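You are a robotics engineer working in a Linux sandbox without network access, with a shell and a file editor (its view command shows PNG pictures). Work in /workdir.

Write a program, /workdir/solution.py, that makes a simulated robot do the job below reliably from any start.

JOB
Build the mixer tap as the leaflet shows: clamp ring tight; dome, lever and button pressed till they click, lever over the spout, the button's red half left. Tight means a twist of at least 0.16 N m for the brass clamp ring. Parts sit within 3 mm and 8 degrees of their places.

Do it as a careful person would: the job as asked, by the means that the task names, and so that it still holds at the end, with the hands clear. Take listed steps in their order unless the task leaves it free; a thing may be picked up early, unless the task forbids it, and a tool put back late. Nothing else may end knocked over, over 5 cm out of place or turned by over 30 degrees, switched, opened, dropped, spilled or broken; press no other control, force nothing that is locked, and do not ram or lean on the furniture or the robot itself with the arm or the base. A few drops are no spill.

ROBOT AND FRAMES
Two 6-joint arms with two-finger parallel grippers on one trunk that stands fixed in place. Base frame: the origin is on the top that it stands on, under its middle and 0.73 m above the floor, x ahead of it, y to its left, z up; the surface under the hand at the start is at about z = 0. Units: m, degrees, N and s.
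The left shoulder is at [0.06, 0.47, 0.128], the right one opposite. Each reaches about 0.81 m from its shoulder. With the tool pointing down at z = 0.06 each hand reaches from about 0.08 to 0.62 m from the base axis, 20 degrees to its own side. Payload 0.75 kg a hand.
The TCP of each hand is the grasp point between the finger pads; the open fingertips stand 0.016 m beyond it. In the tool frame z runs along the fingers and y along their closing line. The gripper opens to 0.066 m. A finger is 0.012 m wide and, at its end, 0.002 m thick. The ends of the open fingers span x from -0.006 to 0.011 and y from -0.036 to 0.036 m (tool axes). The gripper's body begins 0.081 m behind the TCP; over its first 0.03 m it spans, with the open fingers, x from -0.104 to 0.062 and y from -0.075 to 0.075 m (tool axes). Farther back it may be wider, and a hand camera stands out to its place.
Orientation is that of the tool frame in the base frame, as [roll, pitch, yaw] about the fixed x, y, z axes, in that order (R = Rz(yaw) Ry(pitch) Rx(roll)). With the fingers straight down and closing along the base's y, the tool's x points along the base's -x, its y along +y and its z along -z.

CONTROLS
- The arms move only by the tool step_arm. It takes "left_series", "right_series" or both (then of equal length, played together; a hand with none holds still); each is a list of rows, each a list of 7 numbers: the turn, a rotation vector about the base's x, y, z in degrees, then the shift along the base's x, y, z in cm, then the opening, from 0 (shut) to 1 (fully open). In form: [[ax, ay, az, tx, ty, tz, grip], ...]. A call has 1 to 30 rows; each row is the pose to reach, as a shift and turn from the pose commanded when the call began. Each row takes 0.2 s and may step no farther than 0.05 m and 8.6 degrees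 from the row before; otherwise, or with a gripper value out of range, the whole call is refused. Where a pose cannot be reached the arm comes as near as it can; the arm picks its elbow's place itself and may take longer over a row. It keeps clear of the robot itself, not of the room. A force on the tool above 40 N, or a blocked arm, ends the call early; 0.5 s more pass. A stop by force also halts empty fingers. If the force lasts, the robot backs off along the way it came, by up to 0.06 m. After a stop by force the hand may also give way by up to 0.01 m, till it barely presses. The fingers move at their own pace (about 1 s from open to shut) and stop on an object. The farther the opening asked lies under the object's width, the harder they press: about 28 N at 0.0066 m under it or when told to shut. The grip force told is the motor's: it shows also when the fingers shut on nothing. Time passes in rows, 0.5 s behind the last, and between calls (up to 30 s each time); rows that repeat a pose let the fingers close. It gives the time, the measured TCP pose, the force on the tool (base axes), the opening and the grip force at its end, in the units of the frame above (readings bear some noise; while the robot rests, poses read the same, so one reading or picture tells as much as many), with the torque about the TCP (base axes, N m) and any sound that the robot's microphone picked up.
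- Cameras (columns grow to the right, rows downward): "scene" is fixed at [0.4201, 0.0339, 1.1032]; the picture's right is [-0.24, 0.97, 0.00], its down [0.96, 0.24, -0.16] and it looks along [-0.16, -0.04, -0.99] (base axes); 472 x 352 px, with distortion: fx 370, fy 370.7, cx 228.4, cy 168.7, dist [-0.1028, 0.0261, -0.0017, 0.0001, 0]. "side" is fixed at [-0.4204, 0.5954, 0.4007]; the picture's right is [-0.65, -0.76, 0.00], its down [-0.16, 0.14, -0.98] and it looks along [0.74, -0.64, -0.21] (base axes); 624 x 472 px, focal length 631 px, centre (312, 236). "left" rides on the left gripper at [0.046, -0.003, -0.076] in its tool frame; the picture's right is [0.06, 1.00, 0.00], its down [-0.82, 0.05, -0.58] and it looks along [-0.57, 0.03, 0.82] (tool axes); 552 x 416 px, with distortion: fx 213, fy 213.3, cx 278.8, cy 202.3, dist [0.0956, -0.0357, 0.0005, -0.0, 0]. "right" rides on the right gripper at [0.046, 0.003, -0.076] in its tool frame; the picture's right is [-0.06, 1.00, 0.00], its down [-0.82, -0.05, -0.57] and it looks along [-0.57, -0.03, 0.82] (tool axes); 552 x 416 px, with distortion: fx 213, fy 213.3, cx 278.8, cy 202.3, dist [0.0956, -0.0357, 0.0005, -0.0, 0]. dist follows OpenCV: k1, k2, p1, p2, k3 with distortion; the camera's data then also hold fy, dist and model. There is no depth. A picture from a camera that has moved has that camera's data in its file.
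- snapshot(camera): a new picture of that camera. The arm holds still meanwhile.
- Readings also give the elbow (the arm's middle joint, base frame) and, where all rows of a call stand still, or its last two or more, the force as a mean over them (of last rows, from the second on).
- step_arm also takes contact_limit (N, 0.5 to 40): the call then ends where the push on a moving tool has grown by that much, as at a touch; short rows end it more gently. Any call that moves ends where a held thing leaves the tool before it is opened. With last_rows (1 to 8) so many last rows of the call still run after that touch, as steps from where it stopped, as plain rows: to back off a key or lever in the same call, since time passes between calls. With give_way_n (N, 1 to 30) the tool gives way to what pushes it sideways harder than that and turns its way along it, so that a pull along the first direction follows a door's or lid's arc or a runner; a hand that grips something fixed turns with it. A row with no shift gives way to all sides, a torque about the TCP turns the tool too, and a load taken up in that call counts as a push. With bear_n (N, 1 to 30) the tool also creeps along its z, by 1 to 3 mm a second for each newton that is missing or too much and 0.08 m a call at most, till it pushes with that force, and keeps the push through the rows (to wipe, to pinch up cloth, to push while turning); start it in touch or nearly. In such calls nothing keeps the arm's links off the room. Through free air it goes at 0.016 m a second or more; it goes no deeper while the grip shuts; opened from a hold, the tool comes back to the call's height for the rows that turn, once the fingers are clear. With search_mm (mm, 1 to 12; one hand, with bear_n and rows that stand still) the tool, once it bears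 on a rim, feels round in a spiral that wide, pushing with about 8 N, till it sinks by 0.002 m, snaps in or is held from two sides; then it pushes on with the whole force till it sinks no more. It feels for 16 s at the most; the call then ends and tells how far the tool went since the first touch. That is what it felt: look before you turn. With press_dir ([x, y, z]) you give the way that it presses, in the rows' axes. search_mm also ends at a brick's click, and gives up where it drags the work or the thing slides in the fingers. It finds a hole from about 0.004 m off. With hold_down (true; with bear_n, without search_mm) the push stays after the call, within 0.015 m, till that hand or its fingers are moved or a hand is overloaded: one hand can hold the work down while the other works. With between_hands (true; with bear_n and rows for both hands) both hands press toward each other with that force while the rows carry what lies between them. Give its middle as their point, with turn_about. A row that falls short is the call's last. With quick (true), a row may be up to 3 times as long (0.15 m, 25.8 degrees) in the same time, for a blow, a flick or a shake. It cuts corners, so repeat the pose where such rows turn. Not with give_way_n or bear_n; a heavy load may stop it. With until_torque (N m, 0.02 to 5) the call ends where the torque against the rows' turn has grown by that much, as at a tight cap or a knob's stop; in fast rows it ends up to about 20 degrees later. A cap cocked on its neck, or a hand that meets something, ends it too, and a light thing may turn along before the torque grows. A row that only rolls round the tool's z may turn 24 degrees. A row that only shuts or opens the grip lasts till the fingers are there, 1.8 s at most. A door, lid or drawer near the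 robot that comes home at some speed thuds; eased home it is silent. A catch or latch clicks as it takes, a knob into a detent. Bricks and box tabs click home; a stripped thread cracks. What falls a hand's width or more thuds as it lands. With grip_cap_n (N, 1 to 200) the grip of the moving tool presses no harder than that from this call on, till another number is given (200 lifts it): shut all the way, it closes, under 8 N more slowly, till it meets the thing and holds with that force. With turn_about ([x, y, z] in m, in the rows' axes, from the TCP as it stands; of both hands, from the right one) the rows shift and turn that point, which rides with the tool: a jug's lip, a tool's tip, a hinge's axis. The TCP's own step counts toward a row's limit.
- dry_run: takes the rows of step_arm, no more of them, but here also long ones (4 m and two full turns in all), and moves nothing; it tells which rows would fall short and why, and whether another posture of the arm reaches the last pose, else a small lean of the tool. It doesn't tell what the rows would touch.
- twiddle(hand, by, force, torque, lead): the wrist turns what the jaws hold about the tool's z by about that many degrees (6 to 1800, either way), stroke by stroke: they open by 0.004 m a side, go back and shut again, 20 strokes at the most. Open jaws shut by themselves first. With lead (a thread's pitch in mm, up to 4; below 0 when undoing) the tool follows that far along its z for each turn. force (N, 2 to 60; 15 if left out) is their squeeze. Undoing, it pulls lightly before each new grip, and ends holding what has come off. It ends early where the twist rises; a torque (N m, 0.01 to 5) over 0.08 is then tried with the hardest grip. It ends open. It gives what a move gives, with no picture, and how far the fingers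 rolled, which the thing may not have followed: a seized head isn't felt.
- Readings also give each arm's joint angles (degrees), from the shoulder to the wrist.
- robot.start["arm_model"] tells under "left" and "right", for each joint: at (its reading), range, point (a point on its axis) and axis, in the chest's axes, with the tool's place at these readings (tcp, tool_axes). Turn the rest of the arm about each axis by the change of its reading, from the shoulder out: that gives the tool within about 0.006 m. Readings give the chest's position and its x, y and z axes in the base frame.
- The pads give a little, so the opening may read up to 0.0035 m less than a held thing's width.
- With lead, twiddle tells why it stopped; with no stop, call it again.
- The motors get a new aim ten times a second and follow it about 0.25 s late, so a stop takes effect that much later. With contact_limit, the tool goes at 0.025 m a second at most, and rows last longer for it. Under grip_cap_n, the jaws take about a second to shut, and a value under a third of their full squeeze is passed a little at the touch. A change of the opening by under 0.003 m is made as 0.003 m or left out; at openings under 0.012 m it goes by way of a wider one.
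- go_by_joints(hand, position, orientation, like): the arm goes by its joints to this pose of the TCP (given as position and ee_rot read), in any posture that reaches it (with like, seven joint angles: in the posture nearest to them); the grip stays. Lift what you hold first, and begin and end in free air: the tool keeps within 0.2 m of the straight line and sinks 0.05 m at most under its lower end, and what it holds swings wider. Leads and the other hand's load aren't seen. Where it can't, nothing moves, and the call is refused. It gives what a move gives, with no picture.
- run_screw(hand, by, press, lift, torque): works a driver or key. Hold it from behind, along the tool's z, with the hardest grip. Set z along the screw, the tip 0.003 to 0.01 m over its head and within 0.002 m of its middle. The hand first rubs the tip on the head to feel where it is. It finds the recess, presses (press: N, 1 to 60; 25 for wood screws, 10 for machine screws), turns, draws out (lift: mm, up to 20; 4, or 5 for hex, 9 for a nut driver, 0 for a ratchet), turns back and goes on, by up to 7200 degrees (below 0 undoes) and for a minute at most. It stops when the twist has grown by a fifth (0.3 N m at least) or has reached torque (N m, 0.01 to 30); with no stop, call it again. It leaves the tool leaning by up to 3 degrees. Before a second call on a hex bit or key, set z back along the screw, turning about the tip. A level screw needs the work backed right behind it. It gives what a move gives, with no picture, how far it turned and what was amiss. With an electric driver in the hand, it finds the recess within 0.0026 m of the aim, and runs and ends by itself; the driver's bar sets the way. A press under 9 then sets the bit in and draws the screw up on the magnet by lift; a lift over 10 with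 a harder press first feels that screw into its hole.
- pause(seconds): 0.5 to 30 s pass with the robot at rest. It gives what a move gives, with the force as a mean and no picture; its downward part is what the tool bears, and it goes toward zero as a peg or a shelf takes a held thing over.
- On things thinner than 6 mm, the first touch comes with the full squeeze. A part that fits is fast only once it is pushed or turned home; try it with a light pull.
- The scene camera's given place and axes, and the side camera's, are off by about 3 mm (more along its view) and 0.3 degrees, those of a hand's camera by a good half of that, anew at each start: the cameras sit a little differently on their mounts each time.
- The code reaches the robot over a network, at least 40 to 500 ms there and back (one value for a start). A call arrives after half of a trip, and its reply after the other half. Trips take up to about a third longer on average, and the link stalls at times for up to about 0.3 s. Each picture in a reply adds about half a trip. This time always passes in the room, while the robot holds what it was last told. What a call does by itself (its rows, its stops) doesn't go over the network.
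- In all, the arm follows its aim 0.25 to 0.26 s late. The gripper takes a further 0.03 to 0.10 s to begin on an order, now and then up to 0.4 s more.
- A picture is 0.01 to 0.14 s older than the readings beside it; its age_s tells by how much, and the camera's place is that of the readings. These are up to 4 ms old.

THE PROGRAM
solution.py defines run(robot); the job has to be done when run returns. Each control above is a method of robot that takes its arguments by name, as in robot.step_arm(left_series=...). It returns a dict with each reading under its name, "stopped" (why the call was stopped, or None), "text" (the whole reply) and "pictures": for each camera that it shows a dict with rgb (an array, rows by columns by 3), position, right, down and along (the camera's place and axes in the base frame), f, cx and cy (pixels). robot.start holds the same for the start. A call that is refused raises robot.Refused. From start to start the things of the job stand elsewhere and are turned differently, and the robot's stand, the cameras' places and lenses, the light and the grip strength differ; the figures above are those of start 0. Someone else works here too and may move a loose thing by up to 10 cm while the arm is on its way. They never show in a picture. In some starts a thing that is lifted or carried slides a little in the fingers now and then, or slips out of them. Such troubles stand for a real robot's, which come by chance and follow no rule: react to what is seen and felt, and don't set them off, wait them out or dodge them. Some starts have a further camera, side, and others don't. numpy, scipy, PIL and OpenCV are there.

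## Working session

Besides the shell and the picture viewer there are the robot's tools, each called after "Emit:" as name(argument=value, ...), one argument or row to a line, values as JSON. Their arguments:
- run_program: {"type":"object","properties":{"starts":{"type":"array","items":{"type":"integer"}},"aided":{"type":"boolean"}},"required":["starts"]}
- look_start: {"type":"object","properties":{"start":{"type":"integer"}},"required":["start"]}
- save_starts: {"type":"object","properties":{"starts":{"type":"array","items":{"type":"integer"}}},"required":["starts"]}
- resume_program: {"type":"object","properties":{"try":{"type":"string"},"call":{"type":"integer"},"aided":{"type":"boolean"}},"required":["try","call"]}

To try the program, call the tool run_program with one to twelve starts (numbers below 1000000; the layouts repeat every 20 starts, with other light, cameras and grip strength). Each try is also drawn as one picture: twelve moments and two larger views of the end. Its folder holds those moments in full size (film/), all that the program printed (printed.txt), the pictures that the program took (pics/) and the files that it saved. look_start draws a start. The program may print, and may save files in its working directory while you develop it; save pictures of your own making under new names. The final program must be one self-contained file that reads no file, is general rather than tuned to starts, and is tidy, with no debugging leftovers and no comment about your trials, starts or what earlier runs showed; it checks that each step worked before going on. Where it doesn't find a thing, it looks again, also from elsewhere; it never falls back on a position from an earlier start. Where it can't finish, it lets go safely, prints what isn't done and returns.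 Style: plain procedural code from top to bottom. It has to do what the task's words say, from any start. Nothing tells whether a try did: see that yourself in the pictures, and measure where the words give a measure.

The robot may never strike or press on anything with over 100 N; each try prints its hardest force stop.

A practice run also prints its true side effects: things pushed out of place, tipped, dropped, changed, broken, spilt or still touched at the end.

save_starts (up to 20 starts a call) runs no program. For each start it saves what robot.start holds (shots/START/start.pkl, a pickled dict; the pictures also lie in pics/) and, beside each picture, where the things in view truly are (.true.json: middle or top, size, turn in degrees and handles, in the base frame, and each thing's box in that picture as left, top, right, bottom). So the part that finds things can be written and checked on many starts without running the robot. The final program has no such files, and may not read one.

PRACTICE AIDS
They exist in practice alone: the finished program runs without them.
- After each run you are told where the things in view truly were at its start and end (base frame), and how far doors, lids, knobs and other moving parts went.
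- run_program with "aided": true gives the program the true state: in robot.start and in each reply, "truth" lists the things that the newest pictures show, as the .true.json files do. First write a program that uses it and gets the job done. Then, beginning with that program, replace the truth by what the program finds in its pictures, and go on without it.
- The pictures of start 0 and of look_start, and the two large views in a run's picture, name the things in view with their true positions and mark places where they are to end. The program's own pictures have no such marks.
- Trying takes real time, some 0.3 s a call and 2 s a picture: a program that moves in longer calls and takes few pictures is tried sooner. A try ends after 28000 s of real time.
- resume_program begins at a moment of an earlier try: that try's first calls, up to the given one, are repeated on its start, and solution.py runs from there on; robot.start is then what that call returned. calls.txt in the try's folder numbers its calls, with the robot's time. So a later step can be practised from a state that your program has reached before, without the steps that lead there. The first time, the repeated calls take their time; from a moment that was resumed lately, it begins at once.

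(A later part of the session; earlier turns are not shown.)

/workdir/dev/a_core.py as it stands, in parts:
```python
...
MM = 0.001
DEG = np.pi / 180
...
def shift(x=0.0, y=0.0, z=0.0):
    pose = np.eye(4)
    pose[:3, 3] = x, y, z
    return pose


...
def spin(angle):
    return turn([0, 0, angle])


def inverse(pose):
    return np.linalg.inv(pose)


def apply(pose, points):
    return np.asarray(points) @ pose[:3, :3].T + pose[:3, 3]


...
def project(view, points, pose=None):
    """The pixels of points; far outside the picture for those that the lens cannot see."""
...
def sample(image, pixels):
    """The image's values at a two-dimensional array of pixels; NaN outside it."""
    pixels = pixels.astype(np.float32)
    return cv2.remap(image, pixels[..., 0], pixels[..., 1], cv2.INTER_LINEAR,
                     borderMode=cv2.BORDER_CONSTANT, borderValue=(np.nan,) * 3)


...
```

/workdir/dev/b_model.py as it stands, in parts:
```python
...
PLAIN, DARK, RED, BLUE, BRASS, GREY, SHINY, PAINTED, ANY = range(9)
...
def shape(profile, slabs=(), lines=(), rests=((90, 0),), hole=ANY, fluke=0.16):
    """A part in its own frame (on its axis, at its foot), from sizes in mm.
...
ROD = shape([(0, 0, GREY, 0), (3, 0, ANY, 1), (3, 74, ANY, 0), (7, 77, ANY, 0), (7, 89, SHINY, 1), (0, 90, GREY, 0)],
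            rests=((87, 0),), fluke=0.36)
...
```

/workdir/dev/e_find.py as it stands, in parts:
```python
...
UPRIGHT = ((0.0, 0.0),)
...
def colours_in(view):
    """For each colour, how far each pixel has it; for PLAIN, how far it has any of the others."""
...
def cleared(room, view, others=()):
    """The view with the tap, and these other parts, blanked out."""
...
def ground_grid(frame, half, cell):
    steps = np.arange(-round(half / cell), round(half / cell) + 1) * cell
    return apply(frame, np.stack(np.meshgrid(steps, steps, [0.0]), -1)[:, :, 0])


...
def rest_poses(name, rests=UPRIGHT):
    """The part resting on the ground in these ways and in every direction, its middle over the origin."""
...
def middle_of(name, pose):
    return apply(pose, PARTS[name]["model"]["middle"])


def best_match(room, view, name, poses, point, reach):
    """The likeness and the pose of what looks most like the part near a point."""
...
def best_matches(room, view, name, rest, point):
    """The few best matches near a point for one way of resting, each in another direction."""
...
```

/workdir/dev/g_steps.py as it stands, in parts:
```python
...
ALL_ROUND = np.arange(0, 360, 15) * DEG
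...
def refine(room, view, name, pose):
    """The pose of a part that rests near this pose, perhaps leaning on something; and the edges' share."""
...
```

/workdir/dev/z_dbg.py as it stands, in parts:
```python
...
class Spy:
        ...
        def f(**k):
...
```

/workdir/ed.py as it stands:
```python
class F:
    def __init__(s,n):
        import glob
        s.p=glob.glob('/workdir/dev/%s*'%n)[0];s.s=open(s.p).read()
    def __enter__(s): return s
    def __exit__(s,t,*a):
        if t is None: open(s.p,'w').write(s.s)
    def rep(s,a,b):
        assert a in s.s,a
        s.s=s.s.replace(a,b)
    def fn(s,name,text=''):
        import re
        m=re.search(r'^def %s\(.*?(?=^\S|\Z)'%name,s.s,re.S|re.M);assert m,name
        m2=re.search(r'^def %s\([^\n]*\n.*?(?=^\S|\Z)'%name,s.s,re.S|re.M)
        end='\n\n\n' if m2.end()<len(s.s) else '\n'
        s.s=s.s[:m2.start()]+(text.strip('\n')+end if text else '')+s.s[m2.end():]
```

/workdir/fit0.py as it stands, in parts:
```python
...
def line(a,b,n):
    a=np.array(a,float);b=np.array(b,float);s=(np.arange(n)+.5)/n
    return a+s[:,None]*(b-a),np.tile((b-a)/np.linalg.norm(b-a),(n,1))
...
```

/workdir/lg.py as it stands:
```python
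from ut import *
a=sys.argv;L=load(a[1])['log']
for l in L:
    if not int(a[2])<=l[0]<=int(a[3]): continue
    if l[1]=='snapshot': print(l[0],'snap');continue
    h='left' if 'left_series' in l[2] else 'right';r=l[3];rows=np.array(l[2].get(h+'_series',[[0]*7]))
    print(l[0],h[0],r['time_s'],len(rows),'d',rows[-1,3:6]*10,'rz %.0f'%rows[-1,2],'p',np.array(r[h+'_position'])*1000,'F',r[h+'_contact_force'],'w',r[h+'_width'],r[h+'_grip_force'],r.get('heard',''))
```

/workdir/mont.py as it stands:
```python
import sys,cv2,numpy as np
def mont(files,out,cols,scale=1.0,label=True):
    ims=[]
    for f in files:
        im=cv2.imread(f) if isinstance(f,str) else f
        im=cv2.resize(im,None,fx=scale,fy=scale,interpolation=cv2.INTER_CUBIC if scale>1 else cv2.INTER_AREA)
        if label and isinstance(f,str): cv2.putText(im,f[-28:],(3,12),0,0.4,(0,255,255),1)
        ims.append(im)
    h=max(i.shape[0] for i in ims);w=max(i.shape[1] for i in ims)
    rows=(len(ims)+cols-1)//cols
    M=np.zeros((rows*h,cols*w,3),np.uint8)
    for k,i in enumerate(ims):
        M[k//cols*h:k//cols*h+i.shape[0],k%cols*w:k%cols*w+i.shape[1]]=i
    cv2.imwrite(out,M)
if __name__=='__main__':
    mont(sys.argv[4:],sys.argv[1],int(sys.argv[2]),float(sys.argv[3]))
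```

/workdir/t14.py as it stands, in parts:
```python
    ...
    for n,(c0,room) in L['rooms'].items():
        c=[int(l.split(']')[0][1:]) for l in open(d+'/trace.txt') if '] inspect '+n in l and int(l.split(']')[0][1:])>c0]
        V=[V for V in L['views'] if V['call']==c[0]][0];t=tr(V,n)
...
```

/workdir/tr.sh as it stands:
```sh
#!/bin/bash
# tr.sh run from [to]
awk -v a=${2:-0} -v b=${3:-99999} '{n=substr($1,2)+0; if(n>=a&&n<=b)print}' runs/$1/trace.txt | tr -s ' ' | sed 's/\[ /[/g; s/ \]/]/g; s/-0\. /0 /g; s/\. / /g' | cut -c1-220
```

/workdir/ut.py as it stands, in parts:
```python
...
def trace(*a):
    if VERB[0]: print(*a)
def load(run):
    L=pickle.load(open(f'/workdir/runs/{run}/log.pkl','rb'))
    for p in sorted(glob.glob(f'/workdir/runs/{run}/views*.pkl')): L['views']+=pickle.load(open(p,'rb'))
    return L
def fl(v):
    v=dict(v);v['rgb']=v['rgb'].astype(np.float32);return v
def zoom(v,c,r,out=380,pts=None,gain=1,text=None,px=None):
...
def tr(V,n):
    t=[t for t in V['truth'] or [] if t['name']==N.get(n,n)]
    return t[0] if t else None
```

View /workdir/v/m.png

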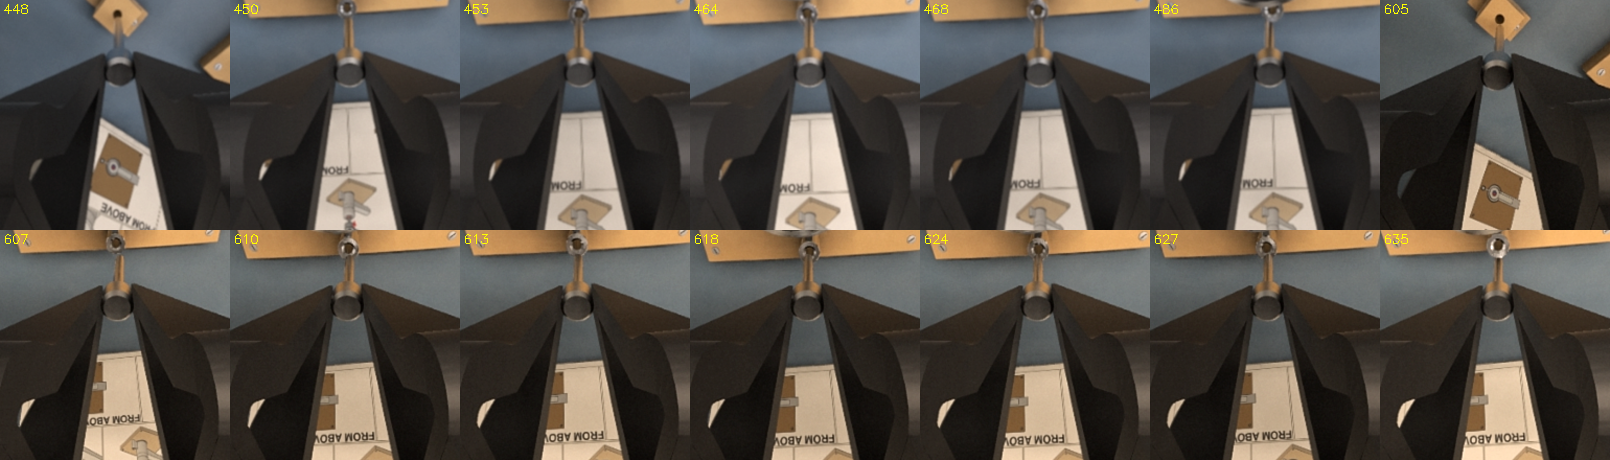

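```bash
cd /workdir && for d in runs/033_* runs/028_*; do awk '/STEP waste/{f=1} f&&/ plan /&&!h{p=$3" lean "$6" yaw "$9} f&&/ held /{h++; if(h<=3){s=$0; sub(/.*ERR/,"",s); sub(/yaw.*tilt/,"t",s); gsub(/ +/," ",s); o=o" |"s}} END{print FILENAME, p, o}' $d/trace.txt | cut -c15- | sed 's#/trace.txt##'; done; python3 - <<'E'
from ut import *
ims=[]
for r in (135,124,126,141,147,148,151,154):
  L=load('033_start%d'%r)
  T=open('runs/033_start%d/trace.txt'%r).read().split('STEP waste')[1].split('\n')
  cs=[int(l.split(']')[0][1:]) for l in T if ' held ' in l][:3]
  col=[]
  for V in L['views']:
    if V['call'] in cs:
        v=fl(V['view']);p=v['tool']@V['arm']['held']['pose']
        col.append(zoom(v,project(v,apply(p,[0,0,.015])),32,190,text=V['call'],gain=1.2))
  ims.append(np.vstack(col))
mont(ims,'v/m.png',8,1)
E
```

```text
124 right lean 18.0 yaw -90.0  | [ 0.5 -0.5 -0.1] t 0 | [-0. 0.1 -0.7] t 1 | [-0.4 -0.5 -0.9] t 1
126 right lean 18.0 yaw -44.4  | [ 0.5 -0.1 -0.5] t 0 | [-0.7 0.1 -0.4] t 1 | [-0.1 0.3 -1.9] t 1
135 left lean 25.0 yaw 0.577  | [-0.1 0.3 -0.4] t 1 | [ 0.7 -0.2 0.6] t 1 | [ 0.6 -0.2 0.2] t 1
141 right lean 37.0 yaw 90.0  | [ 2.2 -0.3 0.3] t 0 | [0.4 1.3 0.8] t 1 | [0.4 0.2 0.8] t 1
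147 right lean 18.0 yaw -89.7  | [ 0.3 -1. 0.2] t 0 | [ 0.5 -0.4 -0.7] t 1 | [ 0.5 0.5 -0.5] t 1
148 left lean 37.0 yaw -150.0  | [-0.6 2.5 1.9] t 2 | [2.8 0.4 2. ] t 6 | [2.2 0.8 1.9] t 3
149 right lean 0.0 yaw 1.08  | [-2.4 -2.3 -1.6] t 4 | [-2.9 -0. -1. ] t 4 | [-3.5 -0. -0.7] t 3
151 right lean 18.0 yaw -45.1  | [-0.9 -0.6 -0.5] t 1 | [-1. -0.3 0.2] t 1 | [-0.9 0.4 -0.1] t 1
152 right lean 0.0 yaw 0.223  | [-1.2 -2.3 -1.4] t 1 | [-1.2 -0.4 -0.8] t 3 | [-2. 0.2 -1.3] t 2
154 right lean 10.0 yaw 0.348  | [ 1.6 -0.2 -0.1] t 0 | [ 0.7 -0.3 -0.8] t 1 | [ 0.5 -0.7 -0.3] t 1
156 right lean 18.0 yaw -89.8  | [-0. -0.2 -0.3] t 0 | [-0.3 -0.4 -0. ] t 0 | [-0.2 -0.3 -0.5] t 0
157 right lean 18.0 yaw 89.5  | [ 0.7 -0.3 -0.1] t 0 | [ 0.4 0.9 -0.9] t 0 | [ 0.3 0.5 -0.5] t 1
120 right lean 18.0 yaw -90.1  | [ 0.3 0. -1.1] t 1 | [ 0.2 0.5 -0.8] t 2 | [-0.5 0.4 -0.9] t 1
121 right lean 37.0 yaw 90.0  | [ 2. -0.1 -0.3] t 2 | [0.5 1.4 0.1] t 3 | [-0.1 2.1 -0.2] t 2
122 right lean 0.0 yaw -0.354  | [-1.8 -1.8 0.6] t 1 | [-1.3 0.2 1.4] t 3 | [-1.7 -0.2 0.1] t 1
123 right lean 18.0 yaw -45.0  | [-1.1 -1.8 -1.6] t 2 | [-1.1 0. -0.1] t 1 | [-0.7 0.1 -0.3] t 1
124 right lean 18.0 yaw -90.2  | [-0.1 -0.7 -1.1] t 0 | [-0.4 0.1 -0.7] t 1 | [ 0.1 -0.6 -1.4] t 2
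126 right lean 18.0 yaw -44.5  | [ 0.5 -1.1 -0.1] t 1 | [-0.6 -0.3 -2.2] t 1 | [-0.9 0. -2.2] t 0
130 right lean 0.0 yaw -0.0954  | [-0.4 -1.3 -1.3] t 1 | [ 0.2 -0.6 -1.1] t 2 | [-0.8 -0.2 -0.8] t 1
133 right lean 37.0 yaw 90.6  | [ 1.9 -1. 1.2] t 0 | [0.6 1.7 1.5] t 2 | [0.7 1.3 1.6] t 1
135  
138 right lean 18.0 yaw -90.1  | [ 1.4 -0.7 -1.1] t 0 | [0.6 0.2 0.2] t 0 | [0.3 0.1 0.3] t 1
```

View /workdir/v/m.png

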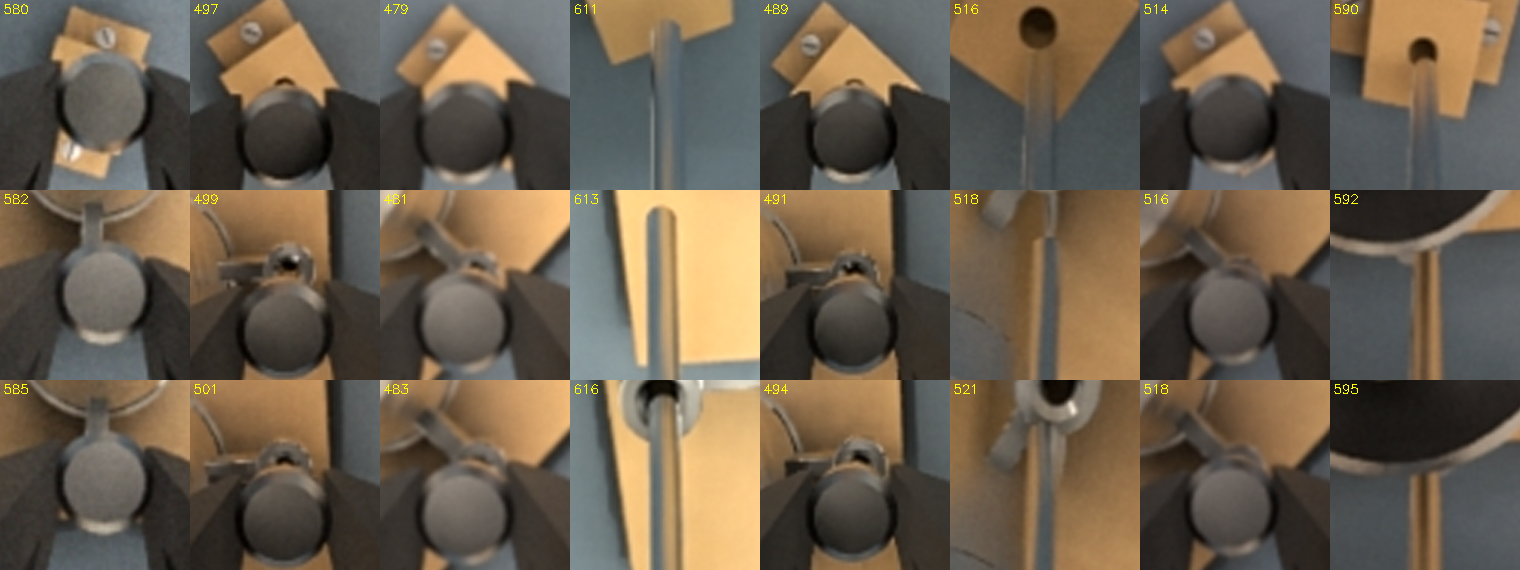

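```bash
cd /workdir && python3 - <<'E'
from ut import *
L=load('033_start148')
room=L['rooms']['waste rod'][1];ims=[]
for V in L['views']:
    if V['call'] in (564,568,592,603):
        t=tr(V,'waste rod');v=fl(V['view'])
        W=room['tap']@inverse(shift(.335,.1));c=apply(W,t['centre'])
        g=ground_grid(shift(*c),.06,.0005);m=np.nan_to_num(sample(colours_in(v)[GREY],project(v,g)))
        P=g[m>.5][:,:2];u=np.linalg.svd(P-P.mean(0))[2][0]
        c[:2]+= (P.mean(0)-c[:2])-u*((P.mean(0)-c[:2])@u)
        g=ground_grid(shift(*c)@spin(np.arctan2(u[1],u[0])),.06,.0001)[480:720]
        im=np.nan_to_num(sample(v['rgb'],project(v,g)))[...,::-1].astype(np.uint8).copy()
        for x in range(0,1200,50): cv2.line(im,(x,0),(x,10+10*(x%100==0)),(0,255,0),1)
        for y in range(20,240,50): cv2.line(im,(0,y),(15,y),(0,255,0),1)
        ims.append(im)
print(t)
mont(ims,'v/m.png',1,1)
E
for d in runs/033_* runs/028_*; do awk '/STEP waste/{f=1} f&&/ plan /{p=$6" "$9} f&&/ on tap /{print p,$4,$5; exit}' $d/trace.txt; done | tr '\n' ';'
```

```text
{'name': 'pop-up waste rod', 'centre': [0.33, 0.277, 0.005], 'size': [0.014, 0.014, 0.09], 'yaw': -34.0, 'tilt': 87, 'foot_top_z': [-0.007, 0.018]}
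0.0 -165.0 0.758 0.521;15.0 135.0 0.914 0.471;0.0 -165.0 0.675 0.74;15.0 180.0 0.752 0.805;15.0 120.0 0.963 0.569;0.0 -165.0 0.438 0.552;0.0 165.0 0.272 0.418;15.0 135.0 0.901 0.548;0.0 165.0 0.252 0.551;15.0 180.0 0.791 0.871;15.0 180.0 0.789 0.585;15.0 180.0 0.837 0.634;30.0 -60.0 0.855 0.472;15.0 180.0 0.809 0.968;0.0 -0.0 0.63 0.302;0.0 -0.0 0.853 0.354;0.0 -0.0 0.697 0.24;0.0 -0.0 0.746 0.479;0.0 -0.0 0.661 0.417;15.0 180.0 0.818 0.976;0.0 -0.0 0.773 0.281;
```

View /workdir/v/m.png

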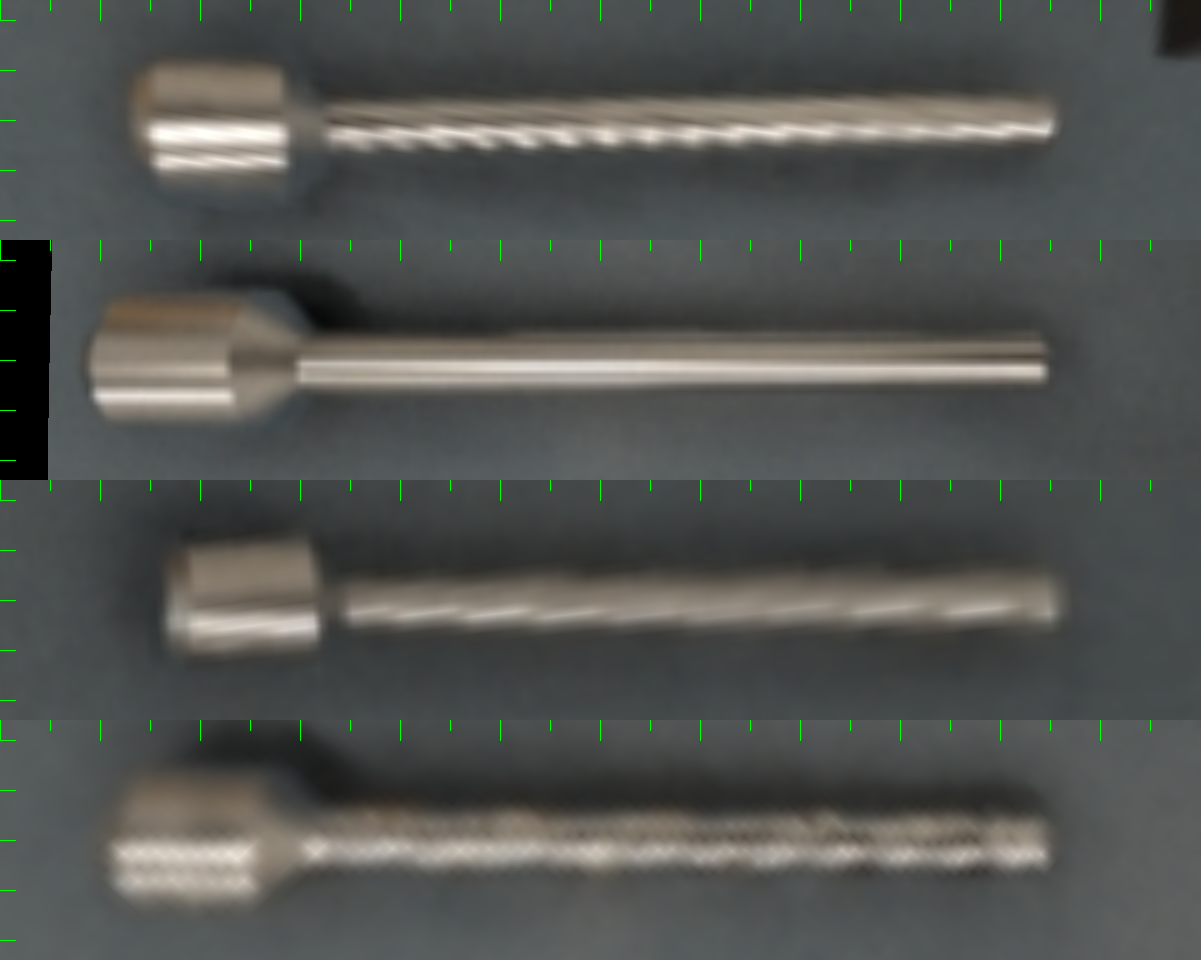

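```bash
cd /workdir && cp -r dev old/dev_033 && python3 - <<'E'
from ed import F
with F('b_') as f:
    f.rep('''ROD = shape([(0, 0, GREY, 0), (3, 0, ANY, 1), (3, 74, ANY, 0), (7, 77, ANY, 0), (7, 89, SHINY, 1), (0, 90, GREY, 0)],
            rests=((87, 0),), fluke=0.36)''','''ROD = shape([(0, 0, GREY, 0), (3, 0, ANY, 1), (3, 72, ANY, 0), (7, 76, ANY, 0), (7, 89, SHINY, 1),
             (5.8, 90, SHINY, 1), (0, 90, GREY, 0)], rests=((87, 0),), fluke=0.36)''')
with F('e_') as f:
    f.rep('def rest_poses(name, rests=UPRIGHT):','def rest_poses(name, rests=UPRIGHT, step=15):')
    f.rep('''        for yaw in ALL_ROUND if name == "lever" or angle < np.pi and (angle or name == "button") else [0.0]:
''','''        directed = name == "lever" or angle < np.pi and (angle or name == "button")
        for yaw in np.arange(0, 360, step if directed else 360) * DEG:
''')
    f.rep('''    matches = [best_match(room, view, name, [pose], point, 0.045) for pose in rest_poses(name, [rest])]
''','''    poses = rest_poses(name, [rest], 5 if name in ("lever", "waste rod") else 15)
    matches = [best_match(room, view, name, [pose], point, 0.045) for pose in poses]
''')
E
cat > t16.py <<'E'
"""lying rod detection"""
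from ut import *
ims=[]
for r in ('033_start148','033_start149','032_start141','032_start146','032_start152'):
  L=load(r);room=L['rooms']['waste rod'][1];room['places'].pop('waste rod',None)
  rod=[tr(V,'waste rod') for V in L['views'] if tr(V,'waste rod')][0]['centre'];W=room['tap']@inverse(shift(rod[0]-.08,rod[1]+.2))
  cs=[int(l.split(']')[0][1:]) for l in open(f'runs/{r}/trace.txt') if 'inspect waste' in l];k=0
  for V in L['views']:
    t=tr(V,'waste rod')
    if V['call'] not in cs or not t or t['tilt']<60: continue
    c=apply(W,t['centre']);v=fl(V['view'])
    if np.linalg.norm(project(v,c)-[276,130])>130 or k>6: continue
    k+=1;view=cleared(room,v,room['places'])
    m=best_matches(room,view,'waste rod',ROD['rests'][0],c)
    o=[(s,*refine(room,view,'waste rod',p)) for s,p in m]
    print(r[-3:],V['call'],*['%.2f+%.2f %s'%(s,sh,(middle_of('waste rod',p)-c)/MM) for s,p,sh in o])
    ims.append(zoom(v,c,.06,200,text=V['call'],pts=[apply(o[0][1],[[0,0,.083],[0,0,0.08]])] if o else None))
mont(ims,'v/m.png',8,1)
E
python3 t16.py
```

```text
148 562 0.90+0.49 [ 2.1 -1.3  0.3] 0.78+0.45 [ 1.  -1.7  0.4]
148 564 0.92+0.46 [ 1.8 -0.6  0.3] 0.76+0.41 [-0.1 -2.5  0.3]
148 585 0.87+0.61 [ 0.9 -1.4  0.3] 0.71+0.45 [-0.4 -1.4  0.4]
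148 592 0.89+0.46 [1.8 1.3 0.4] 0.75+0.68 [-1.7 -3.   0.3]
148 594 0.79+0.73 [0.7 0.  0.3]
148 603 0.81+0.75 [ 0.8 -0.4  0.3]
148 622 0.84+0.52 [ 0.3 -0.1  0.3] 0.69+0.41 [ 1.4 -0.5  0.4]
149 687 0.78+0.78 [-0.2 -0.2  0.4]
149 689 0.75+0.68 [4.2 6.3 0.4]
149 691 0.73+0.65 [3.5 5.4 0.4]
149 694 0.90+0.50 [ 1.9 -0.8  0.4] 0.72+0.57 [-0.1 -2.9  0.4]
149 705 0.83+0.54 [ 0.6 -0.5  0.4]
149 713 0.94+0.63 [ 0.8 -1.4  0.3] 0.70+0.45 [-1.9 -5.5  0.3]
149 716 0.78+0.55 [0.2 0.3 0.3]
141 142 0.82+0.70 [ 0.6 -0.9  0.3] 0.68+0.60 [4.5 1.8 0.4]
141 148 0.79+0.54 [ 1.9 -0.1  0.3]
141 150 0.86+0.48 [ 0.7 -0.5  0.3] 0.72+0.56 [2.4 1.3 0.4]
146 123 0.88+0.44 [-0.   0.8  0.3] 0.72+0.44 [-0.4 -2.   0.4]
146 125 0.92+0.44 [0.8 0.8 0.4] 0.70+0.48 [ 0.4 -3.3  0.3]
146 151 0.82+0.41 [ 1.4 -0.2  0.3] 0.71+0.63 [-2.6 -0.6  0.3]
146 153 0.84+0.66 [ 1.7 -1.4  0.4] 0.73+0.53 [-3.4 -1.6  0.4]
146 155 0.77+0.58 [3.3 1.5 0.3] 0.66+0.65 [3.  1.4 0.3]
146 157 0.71+0.59 [2.5 1.3 0.3]
152 131 0.90+0.80 [ 1.2 -2.5  0.3] 0.68+0.81 [-30.5  -9.3   0.4]
152 135 0.85+0.97 [-18.2  -6.4   0.4] 0.85+0.88 [ 1.  -2.1  0.4]
152 137 0.87+0.79 [ 1.2 -0.   0.3] 0.67+0.54 [6.1 1.4 0.4]
152 143 0.90+0.80 [0.7 0.4 0.3] 0.70+0.50 [2.  0.8 0.4]
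152 145 0.77+0.72 [ 0.1 -0.   0.3]
```

View /workdir/v/m.png

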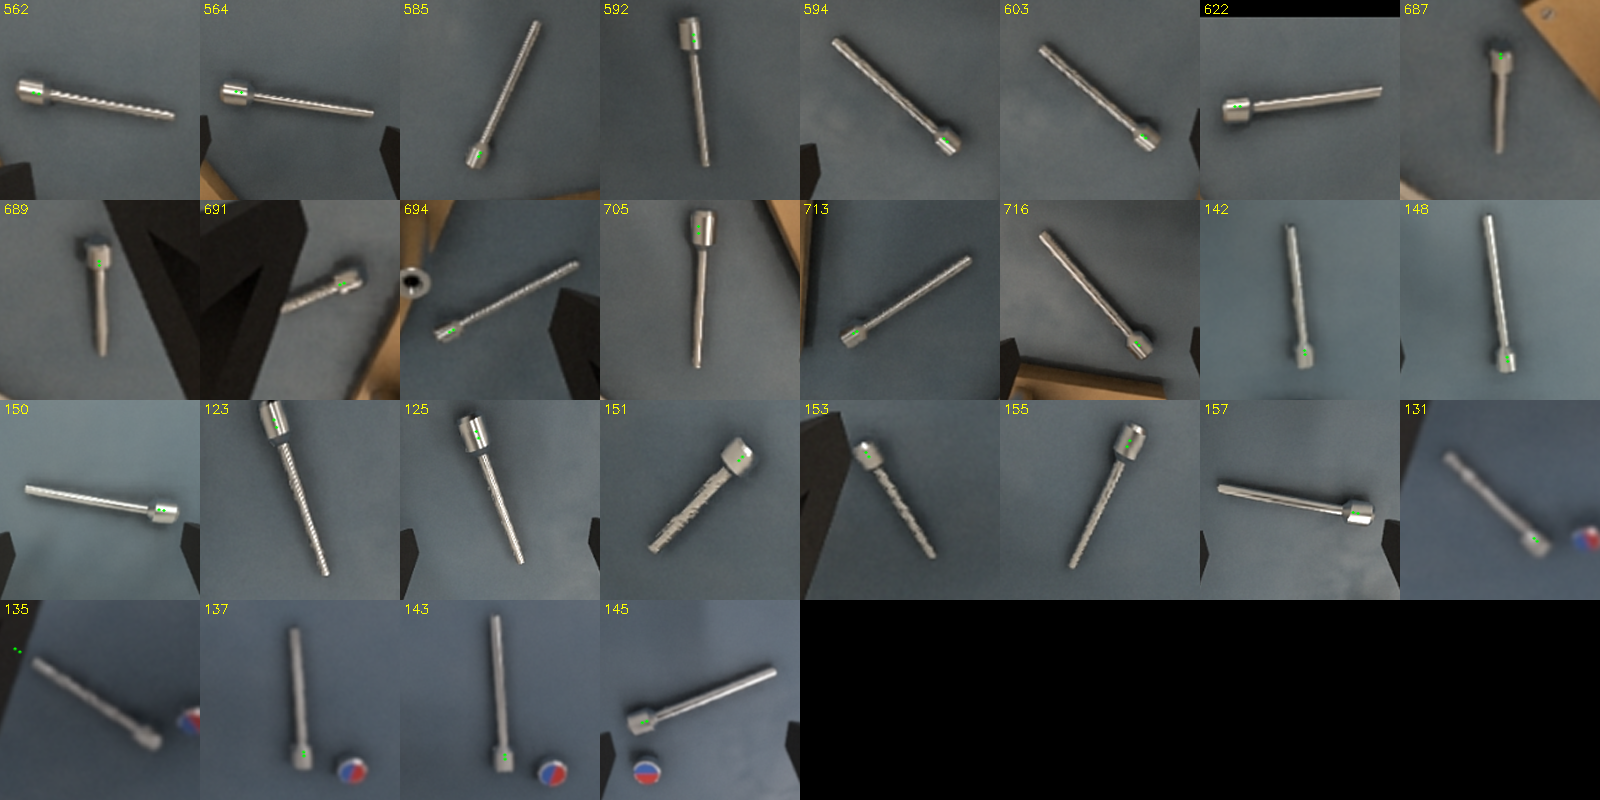

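```bash
cd /workdir && ./tr.sh 033_start149 690 830 | grep -v "lead\|noplan\|None -\?[0-9]*\.0$\|rod $" | cut -c1-150 | head -40; echo; ./tr.sh 033_start149 369 440 | grep -v "noplan" | cut -c1-150
```

```text
[713] inspect waste rod 87: 1.28 ERR [-2.1 -5.8 0.3] | true tilt 87
[716] inspect waste rod 87: 2.35 ERR [-1.1 -1.3 0.4] | true tilt 87
[716] plan right 0.709 lean 87.0 yaws 55.2 55.2
[719] sight 0.729 0.532 ERR [-0.4 -3.1 0.3] | true tilt 87
[723] sight 0.638 0.567 ERR [-0.9 -3.7 0.3] | true tilt 87
[730] sight 0.697 0.397 ERR [-1.7 -4.4 0.3] | true tilt 87
[731] SETBACK waste rod it is not in the fingers
[733] plan right 9.65 lean 86.1 yaws None -59.3
[804] SETBACK waste rod it is nowhere to be seen
[807] on tap 0.254 0.48 [0.8 0.2 0.1 0.1 -0.9 0.] ERR [-111.8 369 18.1] | true tilt 180
[807] on tap 0.987 0.442 [3.4 -12 42 -4.6 -10.9 -0.7] ERR [-117.1 360.6 59.1] | true tilt 180
[810] on tap 0.0 0.294 [-0.8 0.8 -0.4 0.5 0.5 0.] ERR [-112.4 369.3 17.6] | true tilt 180
[810] on tap 0.996 0.49 [0.3 0.6 44.1 -11.8 -7.6 0.5] ERR [-117.6 378.7 60.7] | true tilt 180
[810] plan left 0.548 lean 0.0 yaws None 1.08
[810] plan left 1.47 lean 0.0 yaws 31.8 1.08
[813] sight 0.0223 0.348 ERR [-120 378.1 60.7] | true tilt 180
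[816] sight 0.0174 0.1789 ERR [-118.7 378.3 60.7] | true tilt 180
[826] sight 0.0 0.102 ERR [-118.9 378.3 60.7] | true tilt 180
[827] SETBACK waste rod it is not in the fingers

[369] STEP limiter ring
[371] lead 0.326 [86.5 22.2 0.]
[371] plan right 0.807 lean 0.0 yaws None 135.0
[375] inspect limiter ring 0: 1.78 ERR [-0.3 0.5 0.] yaw 0 | true [-143 15 0.] tilt 0
[375] plan right 0.709 lean 10.0 yaws None 91.1
[375] plan right 4.22 lean 10.0 yaws -28.9 -179.0
[379] sight 0.952 0.769 ERR [-0.4 0.4 0.1] yaw 0 | true [-143 15 0.] tilt 0
[381] sight 0.949 0.733 ERR [-0.9 0.5 0.1] yaw 0 | true [-143 15 0.] tilt 0
[384] sight 0.942 0.692 ERR [-0.7 0.1 0.1] yaw 0 | true [-143 15 0.] tilt 0
[386] >> step_arm stopped in row 4 (right hand): the force on the tool passed its limit at 40 N (the readings are from after the stop); the commanded 
[386] SETBACK limiter ring stopped in row 4 (right hand): the force on the tool passed its limit at 40 N (the readings are from after the stop); the c
[388] plan right 0.297 lean 9.98 yaws None 30.2
[395] plan right 0.0003 lean 0.0 yaws None 15.0
[397] inspect limiter ring 
[399] lead 0.325 [85 20.7 0.]
[399] plan right 0.85 lean 18.0 yaws None 120.0
[401] inspect limiter ring 0: 1.68 90: 1.20 90: 1.20 90: 1.14 90: 1.14 ERR [-1.4 0.3 0.] yaw 0 | true [-143 15 0.] tilt 0
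[401] plan right 0.709 lean 10.0 yaws None 91.1
[401] SETBACK limiter ring no hand can get at it
[402] plan right 0.575 lean 18.0 yaws None -165.0
[404] inspect limiter ring 0: 1.83 90: 1.30 90: 1.30 90: 1.28 90: 1.28 ERR [-0.8 -0.7 0.] yaw 0 | true [-143 15 0.] tilt 0
[404] plan right 0.709 lean 10.0 yaws None 91.1
[404] plan right 4.29 lean 10.0 yaws -28.9 -179.0
[407] sight 0.951 0.797 ERR [-1.3 -0.1 0.] yaw 0 | true [-143 15 0.] tilt 0
[411] sight 0.949 0.744 ERR [-1.4 -0.1 0.1] yaw 0 | true [-143 15 0.] tilt 0
[414] sight 0.941 0.692 ERR [-1.1 -0.4 0.1] yaw 0 | true [-143 15 0.] tilt 0
[417] SETBACK limiter ring it is not in the fingers
[419] >> step_arm stopped in row 2 (right hand): the force on the tool passed its limit at 62 N (the readings are from after the stop); the commanded 
[419] SETBACK limiter ring stopped in row 2 (right hand): the force on the tool passed its limit at 62 N (the readings are from after the stop); the c
[422] plan left 1.2 lean 18.0 yaws None -75.0
[427] inspect limiter ring 0: 1.83 90: 1.41 90: 1.41 90: 1.33 90: 1.33 ERR [1.4 5.1 -0.] yaw 0 | true [-143 16 0.] tilt 0
[427] plan left 0.576 lean 0.0 yaws None -88.9
[427] plan left 3.98 lean 10.0 yaws -28.9 16.1
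[430] sight 0.958 0.831 ERR [1.3 2.9 0.] yaw 0 | true [-143 16 0.] tilt 0
[434] sight 0.954 0.776 ERR [1.8 3.1 0.] yaw 0 | true [-143 16 0.] tilt 0
[438] sight 0.955 0.75 ERR [2.1 3.1 0.] yaw 0 | true [-143 16 0.] tilt 0
```

```bash
cd /workdir && python3 lg.py 033_start149 382 388 | cut -c1-160; python3 lg.py 033_start149 412 420 | cut -c1-160; python3 - <<'E'
from ut import *
L=load('033_start149')
ims=[]
for V in L['views']:
    if V['call'] in (375,384,404,417,730):
        im=V['view']['rgb'].astype(np.uint8)[...,::-1].copy(); cv2.putText(im,str(V['call']),(10,30),0,1,(255,255,0),2); ims.append(cv2.convertScaleAbs(cv2.resize(im,(414,312)),alpha=1.5))
mont(ims,'v/m.png',3,1)
E
echo; grep -n -B8 -A3 "passed its limit" runs/033_start151/trace.txt | tr -s ' ' | cut -c1-150 | head -14; grep -B6 -A1 "out of reach" runs/033_start154/trace.txt | tr -s ' '| cut -c1-150;  grep -m4 " dip" runs/033_start157/trace.txt
```

```text
382 r 581.2 1 d [-0.7 -0.3 -8.4] rz 0 p [99.4 10.3 23.8] F [-0.5, 1.0, 1.4] w 0.0439 0.2 
383 r 582.3 2 d [  0.   -0.5 -10.3] rz -0 p [98.4  9.5 14.1] F [0.2, -2.2, 7.4] w 0.0436 0.2 
384 snap
385 r 585.2 2 d [0. 0. 0.] rz 0 p [100.7  13.6  14.1] F [2.1, 9.4, -0.3] w 0.0229 15.4 
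386 r 587.6 4 d [ 1.9  3.9 58.6] rz -0 p [96.3 14.1 30.4] F [1.0, 9.8, -3.9] w 0.0165 15.8 
387 r 589.0 3 d [0. 0. 0.] rz 0 p [95.7 15.3 30.4] F [-1.1, 7.8, -3.7] w 0.0146 15.7 
388 r 591.1 7 d [ 1.8  0.4 72.8] rz -1 p [97.6 12.1 90.4] F [0.5, 0.3, -2.3] w 0.0 21.7 
412 r 642.0 1 d [-1.5 -0.5 -7.8] rz 0 p [98.2  9.3 24.1] F [-0.4, 0.8, 2.0] w 0.0439 0.0 
413 r 643.3 2 d [  1.5  -0.4 -10.4] rz -0 p [98.9  7.7 14.2] F [0.6, -2.5, 6.6] w 0.0436 0.0 
414 snap
415 r 649.6 2 d [0. 0. 0.] rz 0 p [102.   12.8  13.9] F [4.3, 14.8, 1.2] w 0.025 14.8 
416 r 651.6 4 d [ 1.6  2.9 58.7] rz -1 p [97.2 13.6 33.4] F [4.1, 35.4, -15.3] w 0.0156 13.8 
417 snap
418 r 654.0 3 d [-2.8 -1.3 -7.1] rz 0 p [95.9 16.9 43.4] F [3.3, 33.9, -13.7] w 0.0074 16.0 
419 r 655.1 5 d [ 1.6  0.6 59.7] rz -1 p [96.3 18.3 43.6] F [2.2, 9.2, -7.4] w 0.0039 5.8 
420 r 656.4 3 d [0. 0. 0.] rz 0 p [97.2 21.  43.9] F [1.6, 10.7, -5.4] w 0.0 22.5 

138-[395] held 0.671 [ 0.4 0.3 -1.2 0.4 -0.5 0.6] ERR [-0.3 -0.5 0.9] yaw 0 | true [ -0. 0.5 171. ] tilt 0
139-[398] held 0.625 [ 0.2 0.3 -1. 0.4 -0.1 1.5] ERR [ 0.3 -0.5 0.7] yaw 1 | true [ -1. 1. 152.] tilt 1
140-[404] held 0.601 [ 0.3 0.3 -0.7 0.3 -0.2 1.6] ERR [-0. -0.6 0.6] yaw 1 | true [ 1. 1.5 140.5] tilt 2
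141-[404] dip 0.1409 -0.4
142-[406] sunk 0.1414
143-[408] plan right 0.287 lean 15.0 yaws None 75.0
144-[411] on tap 0.857 0.641 [ 0.7 -0.3 2.2 0.1 0.1 -0.6] ERR [-0.3 -0.8 0.2] yaw -2 | true [ 1. 0.5 137. ] tilt 0
145-[411] plan left 0.4 lean 0.0 yaws -75.0 -75.0
146:[425] >> step_arm heard: snap | stopped in row 2 (left hand): the force on the tool passed its limit at 40 N (the readings are from after the stop
147:[425] SETBACK lever stopped in row 2 (left hand): the force on the tool passed its limit at 40 N (the readings are from after the stop); the comma
148-[427] plan left 0.0 lean 0.0 yaws None -75.0
149-[429] on tap 0.629 0.632 [ 0.2 -0.6 1.6 0.1 -0. 1.3] ERR [ 0.2 -0.2 1.6] yaw 0 | true [ -0. -0.5 135. ] tilt 0
150-[429] STEP button
[110] held 0.805 [-0.7 2.5 -3.7 1.4 0.5 -0. ] ERR [-0.4 0.1 -2.3] yaw -0 | true [-141.6 295.4 44. ] tilt 1
[112] held 0.718 [ 0.5 -0.4 -0.8 -0.7 -0.7 -0. ] ERR [-0.2 -1.2 -0.6] yaw -0 | true [ 3.5 1. 138. ] tilt 0
[116] held 0.707 [ 0.1 -0.3 -0.5 -0.6 -0.5 0. ] ERR [ 0.6 -0.4 -0.6] yaw -0 | true [ -1.5 1. 126.5] tilt 1
[137] held 0.774 [ 0.1 -9.2 -1. -9.5 -0.2 -0.2] ERR [ 0.3 -0.3 -2.7] yaw -0 | true [ -0.5 1. 109. ] tilt 5
[137] dip 0.1068 3.2
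[143] held 0.743 [ 0.9 -0.9 1.1 -0.8 -0.9 0.1] ERR [ 0.4 -0.4 -0.5] yaw -1 | true [ -1.5 4. 125. ] tilt 8
[143] SETBACK cartridge out of reach
[145] plan left 0.276 lean 14.7 yaws None -30.0
[60] dip 0.1139 6.1
[82] dip 0.1137 3.2
[99] dip 0.1154 4.5
[101] dip 0.1154 4.5
```

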